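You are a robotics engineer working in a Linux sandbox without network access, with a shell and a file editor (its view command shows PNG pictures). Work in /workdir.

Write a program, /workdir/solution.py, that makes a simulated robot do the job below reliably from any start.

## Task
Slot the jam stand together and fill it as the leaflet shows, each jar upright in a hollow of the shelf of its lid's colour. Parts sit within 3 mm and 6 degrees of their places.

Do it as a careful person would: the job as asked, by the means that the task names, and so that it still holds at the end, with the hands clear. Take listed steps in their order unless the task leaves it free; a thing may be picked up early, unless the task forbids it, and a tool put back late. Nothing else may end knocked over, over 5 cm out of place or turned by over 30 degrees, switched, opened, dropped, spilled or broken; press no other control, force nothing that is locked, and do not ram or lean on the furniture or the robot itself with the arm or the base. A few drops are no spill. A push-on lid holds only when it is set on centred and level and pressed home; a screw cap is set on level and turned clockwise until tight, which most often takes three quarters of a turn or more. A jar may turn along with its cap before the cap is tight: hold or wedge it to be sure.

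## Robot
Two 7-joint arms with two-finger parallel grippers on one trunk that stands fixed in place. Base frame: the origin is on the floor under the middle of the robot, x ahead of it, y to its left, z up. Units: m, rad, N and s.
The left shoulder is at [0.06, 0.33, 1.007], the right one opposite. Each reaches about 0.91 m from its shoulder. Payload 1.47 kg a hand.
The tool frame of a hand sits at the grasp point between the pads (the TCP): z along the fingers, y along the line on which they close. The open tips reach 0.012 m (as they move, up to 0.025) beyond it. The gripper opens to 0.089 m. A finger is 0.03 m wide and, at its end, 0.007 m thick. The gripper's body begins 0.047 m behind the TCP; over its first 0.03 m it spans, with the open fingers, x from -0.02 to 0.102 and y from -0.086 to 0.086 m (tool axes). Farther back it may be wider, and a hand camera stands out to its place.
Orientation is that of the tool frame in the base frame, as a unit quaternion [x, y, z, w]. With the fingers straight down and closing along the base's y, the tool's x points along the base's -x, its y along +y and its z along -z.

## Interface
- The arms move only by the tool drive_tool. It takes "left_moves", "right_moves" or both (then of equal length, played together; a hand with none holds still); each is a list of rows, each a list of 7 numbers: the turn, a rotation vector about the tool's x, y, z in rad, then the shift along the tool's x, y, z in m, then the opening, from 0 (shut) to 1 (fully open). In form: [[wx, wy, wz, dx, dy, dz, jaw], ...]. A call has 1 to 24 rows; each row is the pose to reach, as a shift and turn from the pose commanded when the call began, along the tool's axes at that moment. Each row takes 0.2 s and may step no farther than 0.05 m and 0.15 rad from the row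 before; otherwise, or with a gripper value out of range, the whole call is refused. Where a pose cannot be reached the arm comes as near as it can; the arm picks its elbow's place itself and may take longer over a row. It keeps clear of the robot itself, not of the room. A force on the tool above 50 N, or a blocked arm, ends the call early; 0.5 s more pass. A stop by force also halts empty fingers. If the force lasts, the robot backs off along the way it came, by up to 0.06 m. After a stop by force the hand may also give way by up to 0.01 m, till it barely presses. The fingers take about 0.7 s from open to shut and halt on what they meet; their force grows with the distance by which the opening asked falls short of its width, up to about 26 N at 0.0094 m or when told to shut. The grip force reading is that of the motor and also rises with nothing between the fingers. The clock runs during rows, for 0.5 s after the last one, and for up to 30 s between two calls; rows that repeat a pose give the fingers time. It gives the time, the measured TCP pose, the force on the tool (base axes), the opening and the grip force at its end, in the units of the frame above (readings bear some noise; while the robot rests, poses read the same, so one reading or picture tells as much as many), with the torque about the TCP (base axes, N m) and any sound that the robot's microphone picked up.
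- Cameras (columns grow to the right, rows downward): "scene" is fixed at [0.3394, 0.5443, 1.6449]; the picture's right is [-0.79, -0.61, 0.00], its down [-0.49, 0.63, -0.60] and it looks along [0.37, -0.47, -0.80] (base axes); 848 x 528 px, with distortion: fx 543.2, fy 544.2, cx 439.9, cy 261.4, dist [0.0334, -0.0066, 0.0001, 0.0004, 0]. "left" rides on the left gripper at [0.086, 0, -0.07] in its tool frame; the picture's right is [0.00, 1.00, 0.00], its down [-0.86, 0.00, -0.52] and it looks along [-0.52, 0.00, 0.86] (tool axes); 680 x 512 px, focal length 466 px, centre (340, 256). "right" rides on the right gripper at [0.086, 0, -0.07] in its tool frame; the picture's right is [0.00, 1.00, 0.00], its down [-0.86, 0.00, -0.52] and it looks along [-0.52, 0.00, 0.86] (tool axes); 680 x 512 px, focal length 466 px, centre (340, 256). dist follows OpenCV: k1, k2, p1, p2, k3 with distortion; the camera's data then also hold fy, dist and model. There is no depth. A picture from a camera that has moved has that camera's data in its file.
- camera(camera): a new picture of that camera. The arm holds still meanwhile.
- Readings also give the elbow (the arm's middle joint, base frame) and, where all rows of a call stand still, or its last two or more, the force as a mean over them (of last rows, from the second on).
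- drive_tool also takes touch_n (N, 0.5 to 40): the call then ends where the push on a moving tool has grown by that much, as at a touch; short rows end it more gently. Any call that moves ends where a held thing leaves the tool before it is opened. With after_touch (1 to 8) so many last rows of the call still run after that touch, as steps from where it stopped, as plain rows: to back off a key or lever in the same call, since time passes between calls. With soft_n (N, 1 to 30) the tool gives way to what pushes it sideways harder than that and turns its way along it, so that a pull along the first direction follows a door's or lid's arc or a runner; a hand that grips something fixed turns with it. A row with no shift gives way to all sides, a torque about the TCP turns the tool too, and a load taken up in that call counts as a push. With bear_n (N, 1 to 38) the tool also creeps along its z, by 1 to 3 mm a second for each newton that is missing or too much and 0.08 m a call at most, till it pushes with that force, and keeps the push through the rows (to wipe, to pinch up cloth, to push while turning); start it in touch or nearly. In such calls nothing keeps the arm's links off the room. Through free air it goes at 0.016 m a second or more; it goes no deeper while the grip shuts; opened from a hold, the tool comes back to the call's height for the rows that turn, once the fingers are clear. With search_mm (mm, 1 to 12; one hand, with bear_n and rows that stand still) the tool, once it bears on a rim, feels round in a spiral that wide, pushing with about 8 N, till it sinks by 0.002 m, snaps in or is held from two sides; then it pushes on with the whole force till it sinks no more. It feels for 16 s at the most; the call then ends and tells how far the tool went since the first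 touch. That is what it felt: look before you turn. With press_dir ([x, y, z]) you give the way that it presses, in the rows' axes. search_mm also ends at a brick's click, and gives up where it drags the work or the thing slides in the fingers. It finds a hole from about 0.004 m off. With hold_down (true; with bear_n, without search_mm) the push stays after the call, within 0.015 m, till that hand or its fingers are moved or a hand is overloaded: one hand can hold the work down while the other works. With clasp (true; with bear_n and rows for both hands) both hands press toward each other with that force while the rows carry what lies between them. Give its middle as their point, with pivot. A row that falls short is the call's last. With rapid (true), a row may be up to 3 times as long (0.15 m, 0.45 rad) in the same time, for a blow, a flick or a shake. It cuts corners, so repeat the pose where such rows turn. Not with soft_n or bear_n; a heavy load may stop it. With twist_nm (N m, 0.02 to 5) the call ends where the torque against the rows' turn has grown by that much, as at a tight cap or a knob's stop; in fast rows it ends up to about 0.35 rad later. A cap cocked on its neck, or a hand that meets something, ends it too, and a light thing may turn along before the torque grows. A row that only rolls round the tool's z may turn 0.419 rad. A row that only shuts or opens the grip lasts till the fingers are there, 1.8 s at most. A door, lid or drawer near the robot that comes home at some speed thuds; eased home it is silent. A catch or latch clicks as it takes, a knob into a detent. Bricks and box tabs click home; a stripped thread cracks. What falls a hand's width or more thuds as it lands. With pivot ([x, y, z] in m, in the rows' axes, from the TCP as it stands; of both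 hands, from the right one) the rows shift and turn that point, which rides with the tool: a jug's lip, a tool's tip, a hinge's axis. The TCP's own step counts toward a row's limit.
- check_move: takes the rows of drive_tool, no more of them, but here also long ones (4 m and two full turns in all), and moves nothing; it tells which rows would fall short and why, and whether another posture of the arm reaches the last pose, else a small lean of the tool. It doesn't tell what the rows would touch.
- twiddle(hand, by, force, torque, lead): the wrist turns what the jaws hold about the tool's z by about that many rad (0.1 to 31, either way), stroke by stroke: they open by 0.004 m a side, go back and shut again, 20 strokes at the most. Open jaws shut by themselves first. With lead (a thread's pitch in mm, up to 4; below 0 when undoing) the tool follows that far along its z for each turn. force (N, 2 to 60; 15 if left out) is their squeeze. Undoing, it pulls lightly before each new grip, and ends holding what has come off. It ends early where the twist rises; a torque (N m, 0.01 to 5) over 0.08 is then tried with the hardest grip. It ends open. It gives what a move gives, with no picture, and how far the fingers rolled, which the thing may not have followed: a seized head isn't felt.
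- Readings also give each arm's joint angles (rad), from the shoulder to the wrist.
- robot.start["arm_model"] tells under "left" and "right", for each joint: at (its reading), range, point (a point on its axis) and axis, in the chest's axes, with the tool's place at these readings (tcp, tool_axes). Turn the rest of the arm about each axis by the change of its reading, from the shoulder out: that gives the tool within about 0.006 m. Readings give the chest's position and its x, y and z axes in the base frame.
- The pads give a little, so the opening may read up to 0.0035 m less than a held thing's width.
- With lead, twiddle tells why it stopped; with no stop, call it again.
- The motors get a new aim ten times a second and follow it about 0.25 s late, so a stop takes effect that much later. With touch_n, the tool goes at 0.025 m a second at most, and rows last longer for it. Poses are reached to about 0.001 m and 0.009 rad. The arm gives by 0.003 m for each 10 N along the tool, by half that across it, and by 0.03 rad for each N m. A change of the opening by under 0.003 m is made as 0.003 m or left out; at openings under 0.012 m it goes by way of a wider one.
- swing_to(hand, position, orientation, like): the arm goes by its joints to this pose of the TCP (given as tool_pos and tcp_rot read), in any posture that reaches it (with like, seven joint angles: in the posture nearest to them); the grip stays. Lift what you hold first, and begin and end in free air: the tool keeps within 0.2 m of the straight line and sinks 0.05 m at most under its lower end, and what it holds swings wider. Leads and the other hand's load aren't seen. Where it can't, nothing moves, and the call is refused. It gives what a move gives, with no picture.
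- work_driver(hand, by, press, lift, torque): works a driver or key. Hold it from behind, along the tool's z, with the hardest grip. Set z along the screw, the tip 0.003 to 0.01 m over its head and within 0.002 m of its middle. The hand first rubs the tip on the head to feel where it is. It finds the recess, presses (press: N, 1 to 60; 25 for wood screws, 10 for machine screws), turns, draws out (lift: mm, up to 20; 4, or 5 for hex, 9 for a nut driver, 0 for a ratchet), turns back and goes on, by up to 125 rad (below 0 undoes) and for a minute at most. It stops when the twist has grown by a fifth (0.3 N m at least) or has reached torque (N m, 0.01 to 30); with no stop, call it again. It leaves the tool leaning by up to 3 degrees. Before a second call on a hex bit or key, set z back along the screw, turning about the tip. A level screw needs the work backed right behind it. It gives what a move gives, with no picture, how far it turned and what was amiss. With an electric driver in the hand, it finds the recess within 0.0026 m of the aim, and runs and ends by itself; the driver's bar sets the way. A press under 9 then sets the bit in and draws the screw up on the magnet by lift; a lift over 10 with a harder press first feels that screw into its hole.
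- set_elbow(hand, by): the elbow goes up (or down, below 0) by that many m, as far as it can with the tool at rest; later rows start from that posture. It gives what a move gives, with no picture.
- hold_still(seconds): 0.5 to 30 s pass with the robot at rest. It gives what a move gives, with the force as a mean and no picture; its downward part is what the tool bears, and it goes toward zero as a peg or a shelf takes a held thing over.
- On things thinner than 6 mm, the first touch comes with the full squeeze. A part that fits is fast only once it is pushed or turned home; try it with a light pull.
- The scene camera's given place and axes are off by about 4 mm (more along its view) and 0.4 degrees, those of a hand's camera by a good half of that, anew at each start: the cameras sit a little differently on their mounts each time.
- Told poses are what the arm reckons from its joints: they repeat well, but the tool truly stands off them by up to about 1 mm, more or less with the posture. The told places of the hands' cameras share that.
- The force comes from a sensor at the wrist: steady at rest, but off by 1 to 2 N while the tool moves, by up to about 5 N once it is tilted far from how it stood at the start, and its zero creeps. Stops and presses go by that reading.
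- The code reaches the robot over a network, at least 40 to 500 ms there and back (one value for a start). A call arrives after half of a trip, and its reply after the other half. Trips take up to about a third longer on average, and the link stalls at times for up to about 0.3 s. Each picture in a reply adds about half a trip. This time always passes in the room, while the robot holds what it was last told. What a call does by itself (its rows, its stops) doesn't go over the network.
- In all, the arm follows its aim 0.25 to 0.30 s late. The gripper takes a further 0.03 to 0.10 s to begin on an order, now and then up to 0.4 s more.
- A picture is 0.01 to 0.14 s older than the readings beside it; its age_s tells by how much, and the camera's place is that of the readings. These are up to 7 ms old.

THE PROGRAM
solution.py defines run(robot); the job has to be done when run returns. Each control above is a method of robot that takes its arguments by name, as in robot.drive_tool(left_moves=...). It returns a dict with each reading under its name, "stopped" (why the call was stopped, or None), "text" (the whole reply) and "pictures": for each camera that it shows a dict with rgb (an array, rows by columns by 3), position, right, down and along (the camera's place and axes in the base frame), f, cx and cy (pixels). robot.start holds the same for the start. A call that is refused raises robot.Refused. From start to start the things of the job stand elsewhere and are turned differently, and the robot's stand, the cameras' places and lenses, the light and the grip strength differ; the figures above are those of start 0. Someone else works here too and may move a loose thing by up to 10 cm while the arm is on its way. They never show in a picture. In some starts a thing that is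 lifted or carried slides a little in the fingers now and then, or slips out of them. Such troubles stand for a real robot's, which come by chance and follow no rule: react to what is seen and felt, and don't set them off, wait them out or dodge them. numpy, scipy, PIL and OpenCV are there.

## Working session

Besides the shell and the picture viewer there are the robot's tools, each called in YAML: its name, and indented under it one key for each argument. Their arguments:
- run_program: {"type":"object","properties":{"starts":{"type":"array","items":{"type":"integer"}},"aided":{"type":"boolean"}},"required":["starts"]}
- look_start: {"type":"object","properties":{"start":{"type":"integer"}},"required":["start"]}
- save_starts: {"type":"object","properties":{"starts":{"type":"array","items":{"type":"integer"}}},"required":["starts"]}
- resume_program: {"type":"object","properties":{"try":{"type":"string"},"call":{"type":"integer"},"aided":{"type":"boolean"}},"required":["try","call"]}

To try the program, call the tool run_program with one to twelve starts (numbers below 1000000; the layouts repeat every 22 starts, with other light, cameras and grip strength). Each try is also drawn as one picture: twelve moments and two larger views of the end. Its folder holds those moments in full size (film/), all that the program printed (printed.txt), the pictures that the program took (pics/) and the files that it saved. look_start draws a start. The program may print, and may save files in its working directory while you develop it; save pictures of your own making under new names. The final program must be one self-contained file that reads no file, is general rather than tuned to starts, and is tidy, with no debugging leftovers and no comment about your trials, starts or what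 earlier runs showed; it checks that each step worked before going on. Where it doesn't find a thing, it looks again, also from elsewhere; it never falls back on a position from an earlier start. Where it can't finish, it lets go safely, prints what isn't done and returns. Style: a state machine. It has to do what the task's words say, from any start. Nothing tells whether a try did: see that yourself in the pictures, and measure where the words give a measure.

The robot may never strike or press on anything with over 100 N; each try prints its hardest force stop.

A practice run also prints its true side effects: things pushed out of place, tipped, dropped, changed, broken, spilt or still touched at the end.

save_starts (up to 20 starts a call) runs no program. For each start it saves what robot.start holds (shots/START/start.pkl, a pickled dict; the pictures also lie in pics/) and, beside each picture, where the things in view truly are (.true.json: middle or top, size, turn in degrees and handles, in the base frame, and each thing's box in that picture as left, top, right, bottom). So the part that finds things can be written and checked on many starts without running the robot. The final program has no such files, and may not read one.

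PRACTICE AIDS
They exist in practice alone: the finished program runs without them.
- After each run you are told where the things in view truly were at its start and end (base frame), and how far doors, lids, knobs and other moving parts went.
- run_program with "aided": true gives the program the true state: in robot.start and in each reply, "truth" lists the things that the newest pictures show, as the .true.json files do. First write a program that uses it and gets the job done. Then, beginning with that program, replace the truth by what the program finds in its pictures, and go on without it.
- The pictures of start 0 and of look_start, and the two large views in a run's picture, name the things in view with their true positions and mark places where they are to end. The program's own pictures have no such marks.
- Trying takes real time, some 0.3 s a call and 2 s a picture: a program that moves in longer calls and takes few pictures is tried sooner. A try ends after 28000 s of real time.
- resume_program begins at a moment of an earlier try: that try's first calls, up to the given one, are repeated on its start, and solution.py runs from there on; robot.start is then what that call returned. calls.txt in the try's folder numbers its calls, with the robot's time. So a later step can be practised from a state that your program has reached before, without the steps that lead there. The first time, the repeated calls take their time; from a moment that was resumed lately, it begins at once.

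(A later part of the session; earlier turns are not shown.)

```bash
cd /workdir && cat src/a_core.py src/b_parts.py
```

```text
import itertools
from dataclasses import dataclass
from enum import Enum, auto

import cv2
import numpy as np
from scipy import ndimage
from scipy.spatial.transform import Rotation

MM = 1e-3
DEG = np.pi / 180
UP = np.array([0.0, 0.0, 1.0])


# ---------------------------------------------------------------- poses (4 x 4)

def pose(position=(0, 0, 0), axes=None):
    T = np.eye(4)
    T[:3, 3] = position
    if axes is not None:
        T[:3, :3] = axes
    return T


def turn(vector):
    return Rotation.from_rotvec(vector).as_matrix()


def level(x, y, z, yaw=0.0):
    return pose((x, y, z), turn((0, 0, yaw)))


def inverse(T):
    return pose(-T[:3, :3].T @ T[:3, 3], T[:3, :3].T)


def apply(T, points):
    return np.asarray(points) @ T[:3, :3].T + T[:3, 3]


def moved(T, shift):
    return pose(T[:3, 3] + shift, T[:3, :3])


def twist_of(T):
    """Rotation vector and shift of a pose, as one row of six."""
    return np.r_[Rotation.from_matrix(T[:3, :3]).as_rotvec(), T[:3, 3]]


def from_twist(twist):
    return pose(twist[3:], turn(twist[:3]))


def adjoint(T):
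    """Carries a twist from T's own frame into the frame that T is given in."""
    R = T[:3, :3]
    return np.block([[R, 0 * R], [np.cross(T[:3, 3], R.T).T, R]])


def yaw_of(T):
    return np.arctan2(T[1, 0], T[0, 0])


def wrap(angle):
    return (angle + np.pi) % (2 * np.pi) - np.pi


def gap(A, B):
    """Distance and angle between two poses."""
    twist = twist_of(inverse(A) @ B)
    return np.linalg.norm(twist[3:]), np.linalg.norm(twist[:3])


def blend(A, B, share):
    return A @ from_twist(twist_of(inverse(A) @ B) * share)


def hand_down(heading, lean=0.0):
    """Tool axes with the camera on the side of `heading`, fingers swung that way by `lean`."""
    return turn((0, 0, heading)) @ turn((0, -lean, 0)) @ np.diag([1.0, -1.0, -1.0])


def heading_of(T):
    return np.arctan2(T[0, 1], -T[1, 1])


# ---------------------------------------------------------------- boxes

@dataclass
class Boxes:
    """Oriented boxes: centres (n, 3), axes as columns (n, 3, 3), half sizes (n, 3)."""
    centre: np.ndarray
    axes: np.ndarray
    half: np.ndarray

    @staticmethod
    def of(spans):
        """From rows of x0, x1, y0, y1, z0, z1 in millimetres."""
        s = np.array(spans, float).reshape(-1, 3, 2) * MM
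        return Boxes(s.mean(2), np.tile(np.eye(3), (len(s), 1, 1)), abs(s[..., 1] - s[..., 0]) / 2)

    @staticmethod
    def join(sets):
        sets = [NOTHING, *sets]
        return Boxes(*(np.concatenate([getattr(b, k) for b in sets]) for k in ("centre", "axes", "half")))

    def at(self, T):
        return Boxes(apply(T, self.centre), T[:3, :3] @ self.axes, self.half)

    def grown(self, margin):
        return Boxes(self.centre, self.axes, self.half + margin)

    def clearance(self, other, cap=0.03):
        """Least separation from the other boxes (below 0 where they cut), at most `cap`."""
        reach_a = np.einsum("nij,nj->ni", abs(self.axes), self.half)
        reach_b = np.einsum("nij,nj->ni", abs(other.axes), other.half)
        apart = abs(other.centre[None] - self.centre[:, None]) - reach_a[:, None] - reach_b[None]
        i, j = np.nonzero(apart.max(2) < cap)
        if not len(i):
            return cap
        A, B = self.axes[i].transpose(0, 2, 1), other.axes[j].transpose(0, 2, 1)
        crossed = np.cross(A[:, :, None], B[:, None]).reshape(-1, 9, 3)
        length = np.linalg.norm(crossed, axis=2, keepdims=True)
        lines = np.concatenate([A, B, np.where(length > 1e-3, crossed / (length + 1e-12), A[:, :1])], 1)
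        apart = (abs(np.einsum("nki,ni->nk", lines, other.centre[j] - self.centre[i]))
                 - np.einsum("nkj,nj->nk", abs(lines @ self.axes[i]), self.half[i])
                 - np.einsum("nkj,nj->nk", abs(lines @ other.axes[j]), other.half[j]))
        return min(cap, apart.max(1).min())

    def hide(self, eye, points, slack=0.3 * MM):
        """Which points lie behind one of the boxes, seen from `eye`."""
        if not len(self.half) or not len(points):
            return np.zeros(len(points), bool)
        start = np.einsum("ni,nij->nj", eye - self.centre, self.axes)[:, None]
        ray = (points - eye) @ self.axes
        ray = np.where(abs(ray) < 1e-9, 1e-9, ray)
        half = (self.half - slack)[:, None]
        t0, t1 = (-half - start) / ray, (half - start) / ray
        enter, leave = np.minimum(t0, t1).max(2), np.maximum(t0, t1).min(2)
        return ((enter < leave) & (enter < 1) & (leave > 0)).any(0)


NOTHING = Boxes.of([])


def cylinder(radius, z0, z1):
    """Four crossed boxes that enclose an upright cylinder (millimetres)."""
    slab = Boxes.of([(-radius, radius, -0.415 * radius, 0.415 * radius, z0, z1)])
    return Boxes.join(slab.at(level(0, 0, 0, k * np.pi / 4)) for k in range(4))


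def rod(a, b, radius):
    z = (b - a) / np.linalg.norm(b - a)
    x = np.cross(z, UP if abs(z[2]) < 0.9 else (1.0, 0.0, 0.0))
    x /= np.linalg.norm(x)
    return Boxes(((a + b) / 2)[None], np.array([x, np.cross(z, x), z]).T[None],
                 np.array([[radius, radius, np.linalg.norm(b - a) / 2]]))


# ---------------------------------------------------------------- the gripper's shape

FULL_OPENING = 0.089


def tip_reach(opening):
    """How far the finger tips stand beyond the TCP at an opening."""
    return np.sqrt(0.0547 ** 2 - (opening / 2 - 0.0095) ** 2) - 0.030


def pad_boxes(opening):
    w, t = opening / 2 / MM, tip_reach(opening) / MM
    return Boxes.of([(-15, 15, s * w, s * (w + 7), t - 40, t) for s in (-1, 1)])


def hand_boxes(opening, camera=True):
    """All of the gripper but its pads."""
    w, t = opening / 2 / MM, tip_reach(opening) / MM
    elbow = 55 + 0.72 * w
    spans = [(-23, 34, -52, 52, -85, -47), (-37, 37, -52, 52, -150, -85), (-38, 38, -53, 53, -190, -150),
             (-58, -30, -18, 18, -122, -83)]
    if camera:
        spans += [(72, 109, -15, 15, -101, -65), (34, 80, -6, 6, -130, -88)]
    for s in (-1, 1):
        spans += [(-8, 8, s * (w + 7), s * (w + 13), t - 42, t - 11),
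                  (-16, 16, s * (w + 1), s * (w + 18), -50, t - 40),
                  (-7, 7, s * (w + 18), s * (w + 30), -50, t - 46),
                  (-7, 7, s * (w + 18), s * elbow, -92, t - 57)]
    return Boxes.of(spans)


def gripper_boxes(opening, camera=True):
    return Boxes.join([pad_boxes(opening), hand_boxes(opening, camera)])


# ---------------------------------------------------------------- arm kinematics

UPPER_ARM = np.array([0.0525, 0.0, 0.293])
FOREARM = np.array([-0.0775, 0.0, 0.3425])
WRIST_TO_TCP = np.array([-0.076, 0.0, 0.2468])
STRAIGHT_ELBOW = np.arctan2(UPPER_ARM[0], UPPER_ARM[2]) - np.arctan2(FOREARM[0], FOREARM[2])


class Kinematics:
    """Closed-form postures of one arm, one for each angle of its last joint."""

    def __init__(self, model, chest):
        self.shoulder = np.array(model["point"][0]) + chest
        self.range = np.array(model["range"])
        sign = np.sign(model["axis"][0][2])
        self.signs = np.array([sign, 1, sign, 1, sign, 1, sign])
        self.roll = np.linspace(-2.95, 2.95, 119)
        self.unroll = turn(np.outer(-self.roll, UP))

    def postures(self, T):
        """Joint angles (n, 7), elbows and wrists (n, 3) of the postures that reach T."""
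        R6 = T[:3, :3] @ np.diag([-1.0, -1.0, 1.0]) @ self.unroll
        reach = T[:3, 3] - R6 @ WRIST_TO_TCP - self.shoulder
        a, b = np.linalg.norm(UPPER_ARM), np.linalg.norm(FOREARM)
        cosine = ((reach ** 2).sum(1) - a * a - b * b) / (2 * a * b)
        keep = np.tile(np.flatnonzero(abs(cosine) < 1), 2)
        if not len(keep):
            return np.zeros((0, 7)), np.zeros((0, 3)), np.zeros((0, 3))
        side = np.repeat([-1, 1], len(keep) // 2)
        R6, reach, q7 = R6[keep], reach[keep], self.roll[keep]
        q4 = STRAIGHT_ELBOW + np.arccos(cosine[keep])
        unbend = turn(np.outer(-q4, (0, 1, 0)))
        g = unbend @ UPPER_ARM + FOREARM
        rx, rz = (reach * R6[..., 0]).sum(1), (reach * R6[..., 2]).sum(1)
        ratio = g[:, 2] / np.hypot(rx, rz)
        q6 = wrap(side * np.arccos(np.clip(ratio, -1, 1)) - np.arctan2(rx, rz))
        z4 = np.cos(q6)[:, None] * R6[..., 2] - np.sin(q6)[:, None] * R6[..., 0]
        x4 = (reach - g[:, 2:] * z4) / g[:, :1]
        y4 = np.cross(z4, x4)
        q5 = np.arctan2(-(x4 * R6[..., 1]).sum(1), (y4 * R6[..., 1]).sum(1))
        R3 = np.stack([x4, y4, z4], 2) @ unbend
        q1, q2 = np.arctan2(R3[:, 1, 2], R3[:, 0, 2]), np.arccos(np.clip(R3[:, 2, 2], -1, 1))
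        q3 = np.arctan2(R3[:, 2, 1], -R3[:, 2, 0])
        back = abs(q3) > np.pi / 2
        q1, q2, q3 = wrap(q1 + back * np.pi), np.where(back, -q2, q2), wrap(q3 + back * np.pi)
        q = np.stack([q1, q2, q3, q4, q5, q6, q7], 1) * self.signs
        good = (abs(ratio) < 1) & (q > self.range[:, 0] + 0.1).all(1) & (q < self.range[:, 1] - 0.1).all(1)
        return q[good], (self.shoulder + R3 @ UPPER_ARM)[good], (self.shoulder + reach)[good]

    def best(self, T):
        """(strain, joints, elbow, wrist) of the easiest elbow-up posture at T, or None."""
        q, elbow, wrist = self.postures(T)
        good = (elbow[:, 2] > (self.shoulder[2] + wrist[:, 2]) / 2 + 0.03) & (q[:, 3] > 0.68) & (abs(q[:, 4]) < 2.2)
        if not good.any():
            return None
        q, elbow, wrist = q[good], elbow[good], wrist[good]
        strain = (4 * np.maximum(1.15 - q[:, 3], 0) ** 2 + 4 * np.maximum(q[:, 3] - 2.6, 0) ** 2
                  + 0.05 * q[:, 2] ** 2 + 0.05 * q[:, 4] ** 2 + np.maximum(abs(q[:, 6]) - 2.3, 0) ** 2
                  + np.maximum(0.3 - q[:, 5], 0) ** 2)
        k = np.argmin(strain)
        return strain[k], q[k], elbow[k], wrist[k]

    def bearing(self, point):
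        return np.arctan2(*(point - self.shoulder)[1::-1])

    def within_reach(self, T):
        """T, drawn toward the shoulder as far as it takes to reach it with some slack."""
        inward = -apply(level(0, 0, 0, self.bearing(T[:3, 3])), (5 * MM, 0, 0))
        for k in range(60):
            if self.best(moved(T, k * inward)) is not None:
                return moved(T, k * inward)
        return T


# ---------------------------------------------------------------- the kit's shapes

@dataclass
class Edges:
    """Points on edges, each with its direction, its two faces' normals and widths, and a tone.

    The tone is +1 where the first face is the brighter one, -1 where it is the darker, else 0.
    """
    point: np.ndarray
    along: np.ndarray
    normals: np.ndarray
    widths: np.ndarray
    tone: np.ndarray

    @staticmethod
    def line(a, b, normals, widths, tone=0, step=3.0):
        """From a to b in millimetres, with the first face on the left as seen from outside."""
        a, b = np.array(a, float), np.array(b, float)
        length = np.linalg.norm(b - a)
        n = max(1, int(length / step))
        points = a + np.outer((np.arange(n) + 0.5) / n, b - a)
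        return Edges(points * MM, np.tile((b - a) / length, (n, 1)), np.tile(np.array(normals, float), (n, 1, 1)),
                     np.tile(np.array(widths) * MM, (n, 1)), np.full(n, tone))

    @staticmethod
    def join(sets):
        return Edges(*map(np.concatenate, zip(*(vars(edges).values() for edges in sets))))

    def only(self, keep):
        return Edges(*(value[keep] for value in vars(self).values()))

    def at(self, T):
        R = T[:3, :3]
        return Edges(apply(T, self.point), self.along @ R.T, self.normals @ R.T, self.widths, self.tone)


def rectangle(x, y, width, depth, cut=0.0):
    """Corners, anticlockwise; `cut` bevels them."""
    a, b = width / 2, depth / 2
    half = [(a, cut - b), (a, b - cut), (a - cut, b), (cut - a, b)] if cut else [(a, -b), (a, b)]
    return np.vstack([half, -np.array(half)]) + (x, y)


def polygon(x, y, radius, sides):
    angles = np.arange(sides) * 2 * np.pi / sides
    return np.c_[x + radius * np.cos(angles), y + radius * np.sin(angles)]


def marking(corners, tone, step=3.0):
    """Outline of a hole (tone -1) or a label (tone +1) in a top face at z = 0."""
    return Edges.join(Edges.line((*a, 0), (*b, 0), (UP, UP), (1e3, 1e3), tone, step)
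                      for a, b in zip(corners, np.roll(corners, -1, 0)))


def prism(corners, z0, z1, step=3.0, rounded=False):
    """Outer edges of an extruded outline; with `rounded`, all but those of its bevelled corners."""
    run = np.roll(corners, -1, 0) - corners
    length = np.linalg.norm(run, axis=1)
    wall = np.c_[run[:, 1], -run[:, 0], 0 * length] / length[:, None]
    lines = []
    for k, a in enumerate(corners):
        b = a + run[k]
        if not rounded or length[k] > 20:
            lines += [Edges.line((*a, z1), (*b, z1), (UP, wall[k]), (20, z1 - z0), 0, step),
                      Edges.line((*b, z0), (*a, z0), (-UP, wall[k]), (20, z1 - z0), 0, step)]
        if not rounded and np.cross(wall[k - 1], wall[k])[2] > 0:
            lines.append(Edges.line((*a, z0), (*a, z1), wall[[k - 1, k]], length[[k - 1, k]], 0, step / 2))
    return Edges.join(lines)


def loft(rings):
    """Outline of a softly edged body through rings (corners, z) from the bottom up; it has no creases."""
    rings = np.array([np.c_[corners, np.full(len(corners), z)] for corners, z in rings])
    run = np.roll(rings, -1, 1) - rings
    walls = np.cross(run[1:], np.diff(rings, axis=0))
    cap = np.broadcast_to(UP, rings[:1].shape)
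    faces = np.concatenate([-cap, walls / np.linalg.norm(walls, axis=2, keepdims=True), cap])
    return Edges.join(Edges.line(rings[i, k], rings[i, k] + run[i, k], faces[[i + 1, i], k], (0.01, 0.01))
                      for i, k in np.ndindex(rings.shape[:2]))


@dataclass(eq=False)
class Shape:
    edges: Edges
    boxes: Boxes
    convex: bool = False


SLOT_X = 96
STEP_Y = {"purple": 61, "orange": 0, "red": -61}
STEP_Z = {"purple": 93, "orange": 65, "red": 37}
HOLLOW_X = (-58, 0, 58)
TAB, CROWN, SHELF_THICKNESS, HOLLOW_DEPTH, JAR_HEIGHT = 12, 3, 10, 6, 42


def foot_shape():
    """Origin in the middle of the top face, y toward the back."""
    slots = [marking(rectangle(x, y, 10.4, depth), -1)
             for x in (-SLOT_X, SLOT_X) for y, depth in ((45, 61.4), (-60, 31.4))]
    body = prism(rectangle(0, 0, 230, 210, 8), -17.5, 0, step=6, rounded=True)
    return Shape(Edges.join([body, *slots, marking(rectangle(0, -94.2, 100.4, 16.2), 1, 4)]),
                 Boxes.of([(-115, 115, -105, 105, -20, 0)]))


def side_shape():
    """Origin in the middle of the body's lower edge, y toward the high end."""
    outline, spans, tabs = [(-91.3, 0)], [], []
    for a, b in ((-75, -45), (15, 75)):
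        outline += [(a, 0), (a, -TAB), (b, -TAB), (b, 0)]
        spans.append((-4.5, 4.5, a, b, -TAB, 1))
    outline.append((91.3, 0))
    for y, z in zip(STEP_Y.values(), STEP_Z.values()):
        outline += [(outline[-1][0], z), (y - 30.3, z)]
        spans += [(-4.5, 4.5, y - 30.5, 91.5, 0, z), (-4.5, 4.5, y - 11, y + 11, z - 1, z + TAB)]
        stem = rectangle(0, y, 9, 22)
        corners = prism(stem, z, z + TAB)
        crown = loft([(stem, z), (stem, z + TAB), (rectangle(0, y, 6.6, 19.6), z + TAB + CROWN)])
        tabs += [corners.only(corners.along[:, 2] > 0.9), crown.only(crown.point[:, 2] > (z + 1) * MM)]
    body = prism(np.array(outline), -4.5, 4.5).at(pose(axes=np.roll(np.eye(3), 1, 0)))
    under_tab = (body.normals[..., 2].max(1) > 0.9) & (abs((body.point[:, 1] / MM + 30.5) % 61 - 30.5) < 11.5)
    return Shape(Edges.join([body.only(~under_tab), *tabs]), Boxes.of(spans))


def shelf_shape():
    """Origin in the middle of the top face, x along its length."""
    holes = [marking(rectangle(x, 0, 10.4, 23.4), -1) for x in (-SLOT_X, SLOT_X)]
    holes += [slot.at(pose(-SHELF_THICKNESS * MM * UP, turn((np.pi, 0, 0)))) for slot in holes]
    holes += [marking(polygon(x, 0, 19.85, 32), -1) for x in HOLLOW_X]
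    body = prism(rectangle(0, 0, 220, 58, 4), -SHELF_THICKNESS, 0, step=4, rounded=True)
    return Shape(Edges.join([body, *holes]), Boxes.of([(-110, 110, -29, 29, -SHELF_THICKNESS, 0)]))


def jar_shape():
    """Origin in the middle of the lid."""
    lid = loft([(polygon(0, 0, radius, 48), z) for radius, z in ((19, -10), (18.7, -1.2), (17.5, 0))])
    glass = loft([(polygon(0, 0, 18.85, 48), z) for z in (-39, -20)])
    edges = [lid, glass.only(glass.point[:, 2] < -30 * MM), marking(polygon(0, 0, 15.1, 48), 1)]
    return Shape(Edges.join(edges), cylinder(19, -JAR_HEIGHT, 0), True)


def leaflet_shape():
    """Origin in the middle of the lower edge, from which the card leans back toward y."""
    leaning = pose(axes=turn((55 * DEG, 0, 0)))
    return Shape(marking(rectangle(0, 160, 420, 320), 1, 6).at(leaning),
                 Boxes.of([(-220, 220, -5, 330, -30, 8)]).at(leaning), True)


FOOT, SIDE, SHELF, JAR, LEAFLET = foot_shape(), side_shape(), shelf_shape(), jar_shape(), leaflet_shape()
```

```bash
cd /workdir && cat src/c_vision.py
```

```text
# ---------------------------------------------------------------- pictures and edge fitting

class View:
    """One picture with its camera; `mount` corrects the told camera pose."""

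    def __init__(self, picture, mount=np.eye(4), screens=NOTHING):
        u, _, vt = np.linalg.svd(np.array([picture[k] for k in ("right", "down", "along")]).T)
        self.told = pose(picture["position"], u @ vt)
        self.mount = mount
        self.screens = screens
        self.focal = np.array([picture["f"], picture.get("fy", picture["f"])])
        self.middle = np.array([picture["cx"], picture["cy"]]) - 0.5
        self.radial = picture.get("dist", (0.0, 0.0))[:2]
        self.rgb = np.asarray(picture["rgb"], np.float32)
        self.image = np.log(cv2.GaussianBlur(self.rgb, (0, 0), 0.7) + 30)

    @property
    def camera(self):
        return self.told @ self.mount

    @property
    def eye(self):
        return self.camera[:3, 3]

    def project(self, points):
        local = apply(inverse(self.camera), points)
        flat = np.where(local[..., 2:] > 0.01, local[..., :2] / np.maximum(local[..., 2:], 0.01), 2.0)
        r2 = np.minimum((flat ** 2).sum(-1, keepdims=True), 1.5)
        return self.middle + self.focal * flat * (1 + self.radial[0] * r2 + self.radial[1] * r2 ** 2)

    def holds(self, pixels, border=4):
        return ((pixels > border) & (pixels < np.array(self.rgb.shape[1::-1]) - 1 - border)).all(-1)

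    def shows(self, points, others=NOTHING):
        seen = self.holds(self.project(points))
        seen[seen] = ~Boxes.join([self.screens, others]).hide(self.eye, points[seen])
        return seen

    def sample(self, pixels):
        grid = pixels.reshape(len(pixels), -1, 2).astype(np.float32)
        values = cv2.remap(self.image, grid, None, cv2.INTER_LINEAR, borderMode=cv2.BORDER_REPLICATE)
        return values.reshape(*pixels.shape[:-1], 3)


def visible_edges(view, shape, T, others):
    """The edges that stand out in the picture: outlines, and creases between two broad faces."""
    edges = shape.edges.at(T)
    sight = view.eye - edges.point
    distance = np.linalg.norm(sight, axis=1, keepdims=True)
    breadth = np.einsum("nki,ni->nk", edges.normals, sight) * edges.widths * view.focal[0] / distance ** 2
    keep = (breadth.prod(1) < 0) | (breadth.min(1) > 5)
    keep &= abs((edges.along * sight / distance).sum(1)) < 0.95
    keep[keep] = view.shows(edges.point[keep], others if shape.convex else Boxes.join([others, shape.boxes.at(T)]))
    return shape.edges.only(keep)


def seek_edges(view, edges, reach):
    """For each edge point: the nearest strong edge in the picture, its normal and its strength."""
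    pixels = view.project(edges.point)
    along = view.project(edges.point + edges.along * MM) - pixels
    along /= np.linalg.norm(along, axis=1, keepdims=True)
    normal = np.c_[along[:, 1], -along[:, 0]]
    steps = np.arange(-2 * reach - 3, 2 * reach + 4) / 2
    grid = (pixels[:, None, None] + steps[:, None, None] * normal[:, None, None]
            + np.arange(-2, 3)[:, None] * along[:, None, None])
    profile = np.exp(view.sample(grid)).mean(2)
    rise = (profile[:, 2:] - profile[:, :-2]) / profile.mean((1, 2), keepdims=True)
    slope = np.linalg.norm(rise, axis=2) * (rise.sum(2) * edges.tone[:, None] >= 0)
    before, here, after = slope[:, :-2], slope[:, 1:-1], slope[:, 2:]
    peak = here * ((here >= before) & (here > after))
    best = np.argmax(peak * np.exp(-(steps[2:-2] / reach) ** 2), 1)
    before, here, after, peak = (a[np.arange(len(best)), best] for a in (before, here, after, peak))
    offset = steps[2:-2][best] + np.clip(0.25 * (after - before) / (2 * here - before - after + 1e-9), -0.3, 0.3)
    return pixels + offset[:, None] * normal, normal, peak ** 2 / (peak ** 2 + 0.04 ** 2)


def spread(tilt, yaw, across, up):
    """Expected errors of a pose as six twists in the base's axes, from degrees and millimetres."""
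    return np.diag([tilt * DEG, tilt * DEG, yaw * DEG, across * MM, across * MM, up * MM])


def leverage(view, edges):
    """For each edge point, the level direction in which a shift of the part would show there."""
    across = np.cross(edges.along, edges.point - view.eye)
    return across[:, :2] / np.linalg.norm(across, axis=1, keepdims=True)


def firmness(view, shape, T, others):
    """How many visible edge points hold a shape in the level direction in which the fewest do."""
    pulls = leverage(view, visible_edges(view, shape, T, others).at(T))
    return np.linalg.eigvalsh(pulls.T @ pulls)[0]


@dataclass
class Fit:
    """A measured pose, the share of its `count` edge points that agree, and the weight of its twists."""
    pose: np.ndarray
    support: float = 0.0
    count: int = 0
    information: np.ndarray = None


def fit(views, shape, guess, doubt, others=NOTHING, reaches=(8, 5, 3, 2, 2), draw=np.zeros(6)):
    """Lay a shape's edges on the pictures, beginning `draw` times the expected errors off the guess."""
    doubt = adjoint(pose(axes=guess[:3, :3].T)) @ doubt
    prior = np.linalg.inv(doubt @ doubt.T)
    T = guess @ from_twist(doubt @ draw)
    for reach in reaches:
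        seen = [(view, visible_edges(view, shape, T, others)) for view in views]
        seen = [(view, edges) for view, edges in seen if len(edges.point) >= 12]
        if not seen:
            return Fit(guess)
        found, normal, strength = map(np.concatenate, zip(*(seek_edges(v, edges.at(T), reach) for v, edges in seen)))

        def misfit(P):
            return ((np.concatenate([v.project(apply(P, edges.point)) for v, edges in seen]) - found) * normal).sum(1)

        error = misfit(T)
        J = np.array([misfit(T @ from_twist(step)) - error for step in np.eye(6) * 1e-5]).T / 1e-5
        for scale in (0.7, 0.45, 0.3, 0.3):
            weight = strength / (1 + (error / (scale * reach + 0.3)) ** 2) ** 2
            information = J.T @ (weight[:, None] * J)
            pull = J.T @ (weight * error) + prior @ twist_of(inverse(guess) @ T)
            T = T @ from_twist(-np.linalg.solve(information + prior, pull))
            error = misfit(T)
    zoom = np.concatenate([v.focal[0] / np.linalg.norm(edges.at(T).point - v.eye, axis=1) for v, edges in seen])
    agree = strength * (abs(error) < np.maximum(1.2, 0.25 * MM * zoom))
    pulls = (np.concatenate([leverage(v, edges.at(T)) for v, edges in seen]) @ polygon(0, 0, 1, 36).T) ** 2
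    weakest = ((agree @ pulls + 2) / (pulls.sum(0) + 2)).min()
    return Fit(T, min(agree.mean(), weakest + 0.15), len(found), information)


def refit(views, shape, guess, doubt, others, starts=12, reaches=(8, 5, 3, 2, 2)):
    """A fit that starts again from round the guess where it fails to take hold."""
    best = fit(views, shape, guess, doubt, others, reaches)
    for draw in np.random.default_rng(0).normal(size=(starts, 6)):
        if best.support > 0.78 or not best.count:
            break
        other = fit(views, shape, guess, doubt, others, reaches, draw)
        if other.support > best.support + 0.08:
            best = other
    return best


MOUNT_SPREAD = np.array([0.005, 0.005, 0.005, 3 * MM, 3 * MM, 5 * MM])
ARM_SPREAD = np.array([0.0006, 0.0006, 0.0006, 0.3 * MM, 0.3 * MM, 0.3 * MM])


def calibrate(sightings):
    """The mount that brings one camera's sightings (view, part, fit) of level parts into agreement."""
    views = list(dict.fromkeys(view for view, _, _ in sightings))
    parts = list(dict.fromkeys(part for _, part, _ in sightings))
    spread = np.r_[MOUNT_SPREAD, np.tile(ARM_SPREAD, len(views)), np.ones(3 * len(parts))]
    normal, pull = np.diag(spread ** -2), np.zeros(len(spread))
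    for view, part, seen in sightings:
        in_camera = inverse(view.camera) @ seen.pose
        v, p = 6 + 6 * views.index(view), 6 + 6 * len(views) + 3 * parts.index(part)
        J = np.zeros((6, len(spread)))
        J[:, :6] = J[:, v:v + 6] = adjoint(inverse(in_camera))
        J[2:5, p:p + 3] = -np.eye(3)
        normal += J.T @ seen.information @ J
        pull += J.T @ seen.information @ twist_of(inverse(view.told @ in_camera) @ part.pose)
    return from_twist(np.linalg.solve(normal, pull)[:6])


# ---------------------------------------------------------------- searching a picture

class EdgeMaps:
    """How well pictures, laid flat on planes of some heights, show edges of each direction."""

    def __init__(self, views, area, cell, radius, others):
        self.views, self.cell, self.others = views, cell, others
        self.rim = int(radius / cell) + 2
        ticks = (np.arange(low - self.rim * cell, high + self.rim * cell, cell) for low, high in zip(*area))
        self.xy = np.stack(np.meshgrid(*ticks, indexing="ij"), -1)
        self.planes = {}

    def flatten(self, view, z):
        """Where the plane is seen, the gradient's squares, and the gradient of brightness."""
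        points = np.dstack([self.xy, np.full(self.xy.shape[:2], z)])
        pixels = view.project(points).astype(np.float32)
        blur = 0.4 * self.cell * view.focal[0] / max(view.eye[2] - z, 0.05)
        flat = cv2.remap(cv2.GaussianBlur(view.image, (0, 0), blur), pixels, None, cv2.INTER_LINEAR)
        sparse = points[::3, ::3]
        seen = view.shows(sparse.reshape(-1, 3), self.others).reshape(sparse.shape[:2])
        seen = seen.repeat(3, 0).repeat(3, 1)[:len(flat), :flat.shape[1]] & view.holds(pixels)
        gx, gy = np.gradient(flat, axis=(0, 1))
        squares = np.array([np.einsum("ijc,ijc->ij", a, b) for a, b in ((gx, gx), (gx, gy), (gy, gy))])
        return seen, *(seen * squares / (squares[0] + squares[2] + 0.07 ** 2)), gx.sum(2), gy.sum(2)

    def plane(self, storey):
        """Maps for 16 directions of edges that are brighter on their left, then for 8 of either tone."""
        if storey not in self.planes:
            total, count = np.zeros((16, *self.xy.shape[:2]), np.float32), np.float32(0.3)
            for view in self.views:
                seen, xx, xy, yy, gx, gy = self.flatten(view, storey * self.cell)
                count = count + seen
                for sector, (y, x) in enumerate(np.float32(polygon(0, 0, 1, 16)[:8] * (1, -1))):
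                    strength = (x * x * xx + 2 * x * y * xy + y * y * yy) ** 2
                    rising = strength * (x * gx + y * gy > 0)
                    total[sector] += rising
                    total[sector + 8] += strength - rising
            self.planes[storey] = ((np.concatenate([total, total[:8] + total[8:]]) + 0.1) / count * 255).astype(np.uint8)
        return self.planes[storey]

    def score(self, edges):
        """Mean strength of the edges, for each place of the area that they may be shifted to."""
        sector = np.round(np.arctan2(edges.along[:, 1], edges.along[:, 0]) * 8 / np.pi).astype(int)
        layers = np.where(edges.tone == 0, 16 + sector % 8, (sector + 8 * (edges.tone < 0)) % 16)
        cells = np.round(edges.point / self.cell).astype(int) + (self.rim, self.rim, 0)
        rows, columns = (size - 2 * self.rim for size in self.xy.shape[:2])
        total = np.zeros((rows, columns), np.uint16)
        for (i, j, storey), layer in zip(cells.tolist(), layers.tolist()):
            total += self.plane(storey)[layer, i:i + rows, j:j + columns]
        return total / np.float32(255 * len(cells))


def plan_view(shape, attitude, most=110):
    """A sample of the near-level edges that show from straight above."""
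    edges = shape.edges.at(attitude)
    rise = edges.normals[..., 2]
    sharp = (rise.min(1) < 0.1) | (edges.widths.min(1) > MM)
    edges = edges.only((rise.max(1) >= 0.1) & sharp & (abs(edges.along[:, 2]) < 0.8))
    if not shape.convex:
        edges = edges.only(~shape.boxes.at(attitude).hide(attitude[:3, 3] + 10 * UP, edges.point))
    return edges.only(np.random.default_rng(0).permutation(len(edges.point))[:most])


def search(maps, shape, attitudes, yaws, most):
    """Likeliest poses of a shape that rests in one of the attitudes, turned and shifted on the level."""
    places = maps.xy[maps.rim:-maps.rim, maps.rim:-maps.rim]
    best, choice, trials = np.zeros(places.shape[:2], np.float32), np.zeros(places.shape[:2], int), []
    for attitude in attitudes:
        edges = plan_view(shape, attitude)
        for turning in (level(0, 0, 0, yaw) for yaw in yaws):
            score = maps.score(edges.at(turning))
            choice[score > best] = len(trials)
            best = np.maximum(best, score)
            trials.append(turning @ attitude)
    poses = []
    while len(poses) < most and best.max() > 0.37:
        peak = np.unravel_index(best.argmax(), best.shape)
        poses.append(level(*places[peak], 0) @ trials[choice[peak]])
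        best[abs(places - places[peak]).max(2) < 0.017] = 0
    return poses
```

```bash
cd /workdir && cat src/d_plan.py
```

```text
# ---------------------------------------------------------------- grasps

@dataclass(eq=False)
class Grasp:
    tool: np.ndarray        # the TCP in the part's frame
    opening: float          # to come down and to let go
    width: float            # what the shut gripper should read
    cost: float
    in_hollow: bool = False


def dipped(x, y, depth, width, heading, lean):
    """The TCP at which the pads dip `depth` under a top face, evenly about x, y (millimetres)."""
    axes, way, lean = hand_down(heading, lean), np.copysign(1, lean), abs(lean)
    ahead = min(30 * np.cos(lean), depth / max(np.tan(lean), 1e-3))
    behind = depth * np.tan(lean)
    corner = apply(level(x, y, -depth, heading), (way * (behind - ahead) / 2, 0, 0)) * MM
    return pose(corner + axes @ (way * 15 * MM, 0, -tip_reach(width * MM)), axes)


def side_grasps():
    """Across the thickness, best deep down and near the middle; else by the ends of the middle tab."""
    for way, lean, y, depth in itertools.product((-1, 1), (0, 15, 30, 45, 60), (-60, -25, 8, 35, 60), (20, 30, 40)):
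        axes = hand_down(way * np.pi / 2, lean * DEG)
        z = max(z for colour, z in STEP_Z.items() if y > STEP_Y[colour] - 31) - depth
        tool = pose(np.array([0, y, z + 8]) * MM - (tip_reach(9 * MM) - 8 * MM) * axes[:, 2], axes)
        if z > 15 and hand_boxes(20 * MM).at(tool).clearance(SIDE.boxes) > 5 * MM:
            cost = ((y - 10) / 60) ** 2 + ((lean - 20) / 60) ** 2 + (40 - depth) / 60 + 0.1 * (way > 0)
            yield Grasp(tool, 20 * MM, 9 * MM, cost)
    for heading, lean in itertools.product((0, np.pi), np.array([15, 30, 45]) * DEG):
        axes = hand_down(heading, lean)
        tips = (STEP_Z["orange"] + 1.2 + 4.5 * np.tan(lean)) * MM * UP
        yield Grasp(pose(tips - tip_reach(22 * MM) * axes[:, 2], axes), 30 * MM, 22 * MM, 0.8 + lean ** 2)


def fallen_side_grasps():
    """From either face: by the top step, aslant so that it can be stood up, or from edge to edge."""
    for way in (-1, 1):
        face = pose((way * 4.5 * MM, 0, 0), np.array([(0, 0, 1), (0, -way, 0), (way, 0, 0)]).T)
        for heading, lean in ((np.pi, 60), (np.pi, 45), (np.pi, 30), (np.pi, 15), (0, -25), (0, -15)):
            tool = face @ dipped(82 if lean != 60 else 84, -way * 61, 7, 61, heading, lean * DEG)
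            yield Grasp(tool, 69 * MM, 61 * MM, 1.5 + ((45 - abs(lean)) / 40) ** 2)
        for heading, lean in itertools.product((-np.pi / 2, np.pi / 2), np.array([0, 20, 40]) * DEG):
            for z, y, width, cost in ((40, 0, 80, 1.0), (32.5, -28, 65, 1.3), (20, -61, 64, 2.0)):
                tool = face @ dipped(z, -way * y, 7, width, heading, lean)
                yield Grasp(tool, (width + 8) * MM, width * MM, cost + lean ** 2)


def shelf_grasps():
    """Across the width; else from one outer hollow to the other, or by the wall in front of a hollow."""
    for heading, lean in itertools.product((0, np.pi), np.array([0, 20, 30, 45]) * DEG):
        for x in (-58, -29, 0, 29, 58):
            yield Grasp(dipped(x, 0, 8.5, 58, heading, lean), 70 * MM, 58 * MM, (x / 70) ** 2 + 0.5 * lean ** 2)
        wall = 10 if lean else 16
        pinches = [(x, wall / 2 - 29, wall, heading, (1.5 + lean if lean else 0.4) + (x / 50) ** 2) for x in HOLLOW_X]
        if lean:
            pinches.append((0, 0, 79, heading + np.pi / 2, 0.3 + 2 * (lean - 0.6) ** 2))
        for x, y, width, way, cost in pinches:
            yield Grasp(dipped(x, y, 5.2, width, way, lean), min(width + 12, 86) * MM, width * MM, cost, True)


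def jar_grasps():
    for lean in (10, 20, 30, 40, 50):
        axes = hand_down(0, lean * DEG)
        yield Grasp(pose(-12 * MM * UP - (tip_reach(38 * MM) - 12 * MM) * axes[:, 2], axes),
                    47 * MM, 37.5 * MM, ((lean - 20) / 50) ** 2)


GRASPS = {SIDE: [*side_grasps(), *fallen_side_grasps()], SHELF: list(shelf_grasps()), JAR: list(jar_grasps())}
SYMMETRY = {FOOT: 1, SIDE: 1, SHELF: 2, JAR: 24}


def way_out(tool):
    """The steepest direction along the pads: the way to come and go without brushing what they grip."""
    way = UP - tool[2, 1] * tool[:3, 1]
    return way / np.linalg.norm(way)


def effort(kinematics, tool, opening, obstacles):
    """How hard and how tight it is to come down to a tool pose; infinite where it can't be done."""
    if tool[2, 2] > -0.2 or abs(wrap(heading_of(tool) - kinematics.bearing(tool[:3, 3]))) > 2.6:
        return np.inf
    low, high = kinematics.best(tool), kinematics.best(moved(tool, 0.025 * UP))
    if low is None or high is None:
        return np.inf
    strain, _, elbow, wrist = low
    hand = gripper_boxes(opening)
    room = min(hand.at(moved(tool, rise * way_out(tool))).clearance(obstacles, 8 * MM) for rise in (0, 0.025, 0.06))
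    arm = Boxes.join([rod(elbow, wrist, 0.05), rod(wrist, apply(tool, (0, 0, -0.2)), 0.05)])
    if room < 0.8 * MM or arm.clearance(obstacles) < 5 * MM:
        return np.inf
    return max(strain, high[0]) + 1.5 * MM / room


def easiest(kinematics, shape, T, grasp, obstacles):
    """(effort, pose) for the easiest of the ways round in which a shape can be taken to lie at T."""
    ways = [T @ level(0, 0, 0, 2 * np.pi * k / SYMMETRY[shape]) for k in range(SYMMETRY[shape])]
    return min(((effort(kinematics, P @ grasp.tool, grasp.opening, obstacles), P) for P in ways),
               key=lambda way: way[0])


# ---------------------------------------------------------------- routes

def route(kinematics, start, goal, body, obstacles):
    """Poses that lead up, across and down, as low as leaves the body room; the wrist never winds up."""
    ends = start, goal
    away = [wrap(heading_of(T) - kinematics.bearing(T[:3, 3])) for T in ends]
    leans = [pose(axes=turn(-heading_of(T) * UP) @ T[:3, :3]) for T in ends]

    def on_the_way(share, z):
        place = np.append(start[:2, 3] + share * (goal[:2, 3] - start[:2, 3]), z)
        heading = kinematics.bearing(place) + away[0] + share * (away[1] - away[0])
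        return kinematics.within_reach(level(*place, heading) @ blend(*leans, share))

    count = 2 + int(np.linalg.norm(goal[:2, 3] - start[:2, 3]) / 0.02 + abs(away[1] - away[0]) / 0.15)
    for height in max(start[2, 3], goal[2, 3]) + np.arange(0, 0.2, 0.015):
        across = [on_the_way(share, height) for share in np.linspace(0, 1, count)]
        if all(body.at(T).clearance(obstacles, 0.015) >= 0.015 for T in across):
            break
    up = [on_the_way(0, z) for z in np.arange(start[2, 3] + 0.02, height, 0.02)]
    down = [on_the_way(1, z) for z in np.arange(height - 0.02, goal[2, 3], -0.02)]
    return [*up, across[0], *across, across[-1], *down, goal]


CAMERA_PLACE = np.array([0.085, 0.0, -0.07])
CAMERA_PITCH = 31 * DEG


def viewpoint(kinematics, target, height, heading):
    """A tool pose from which the camera looks at the target from as nearly above as the arm can reach."""
    outward = apply(level(0, 0, 0, kinematics.bearing(target)), (1, 0, 0))
    for back in np.arange(0, 0.6, 0.04):
        slant = turn(np.cross(outward, UP) * np.arctan2(back, height))
        axes = slant @ hand_down(kinematics.bearing(target) + heading, CAMERA_PITCH)
        tool = pose(target + height * UP - back * outward - axes @ CAMERA_PLACE, axes)
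        posture = kinematics.best(tool)
        if posture is not None and posture[0] < 0.6:
            return tool
    return None
```

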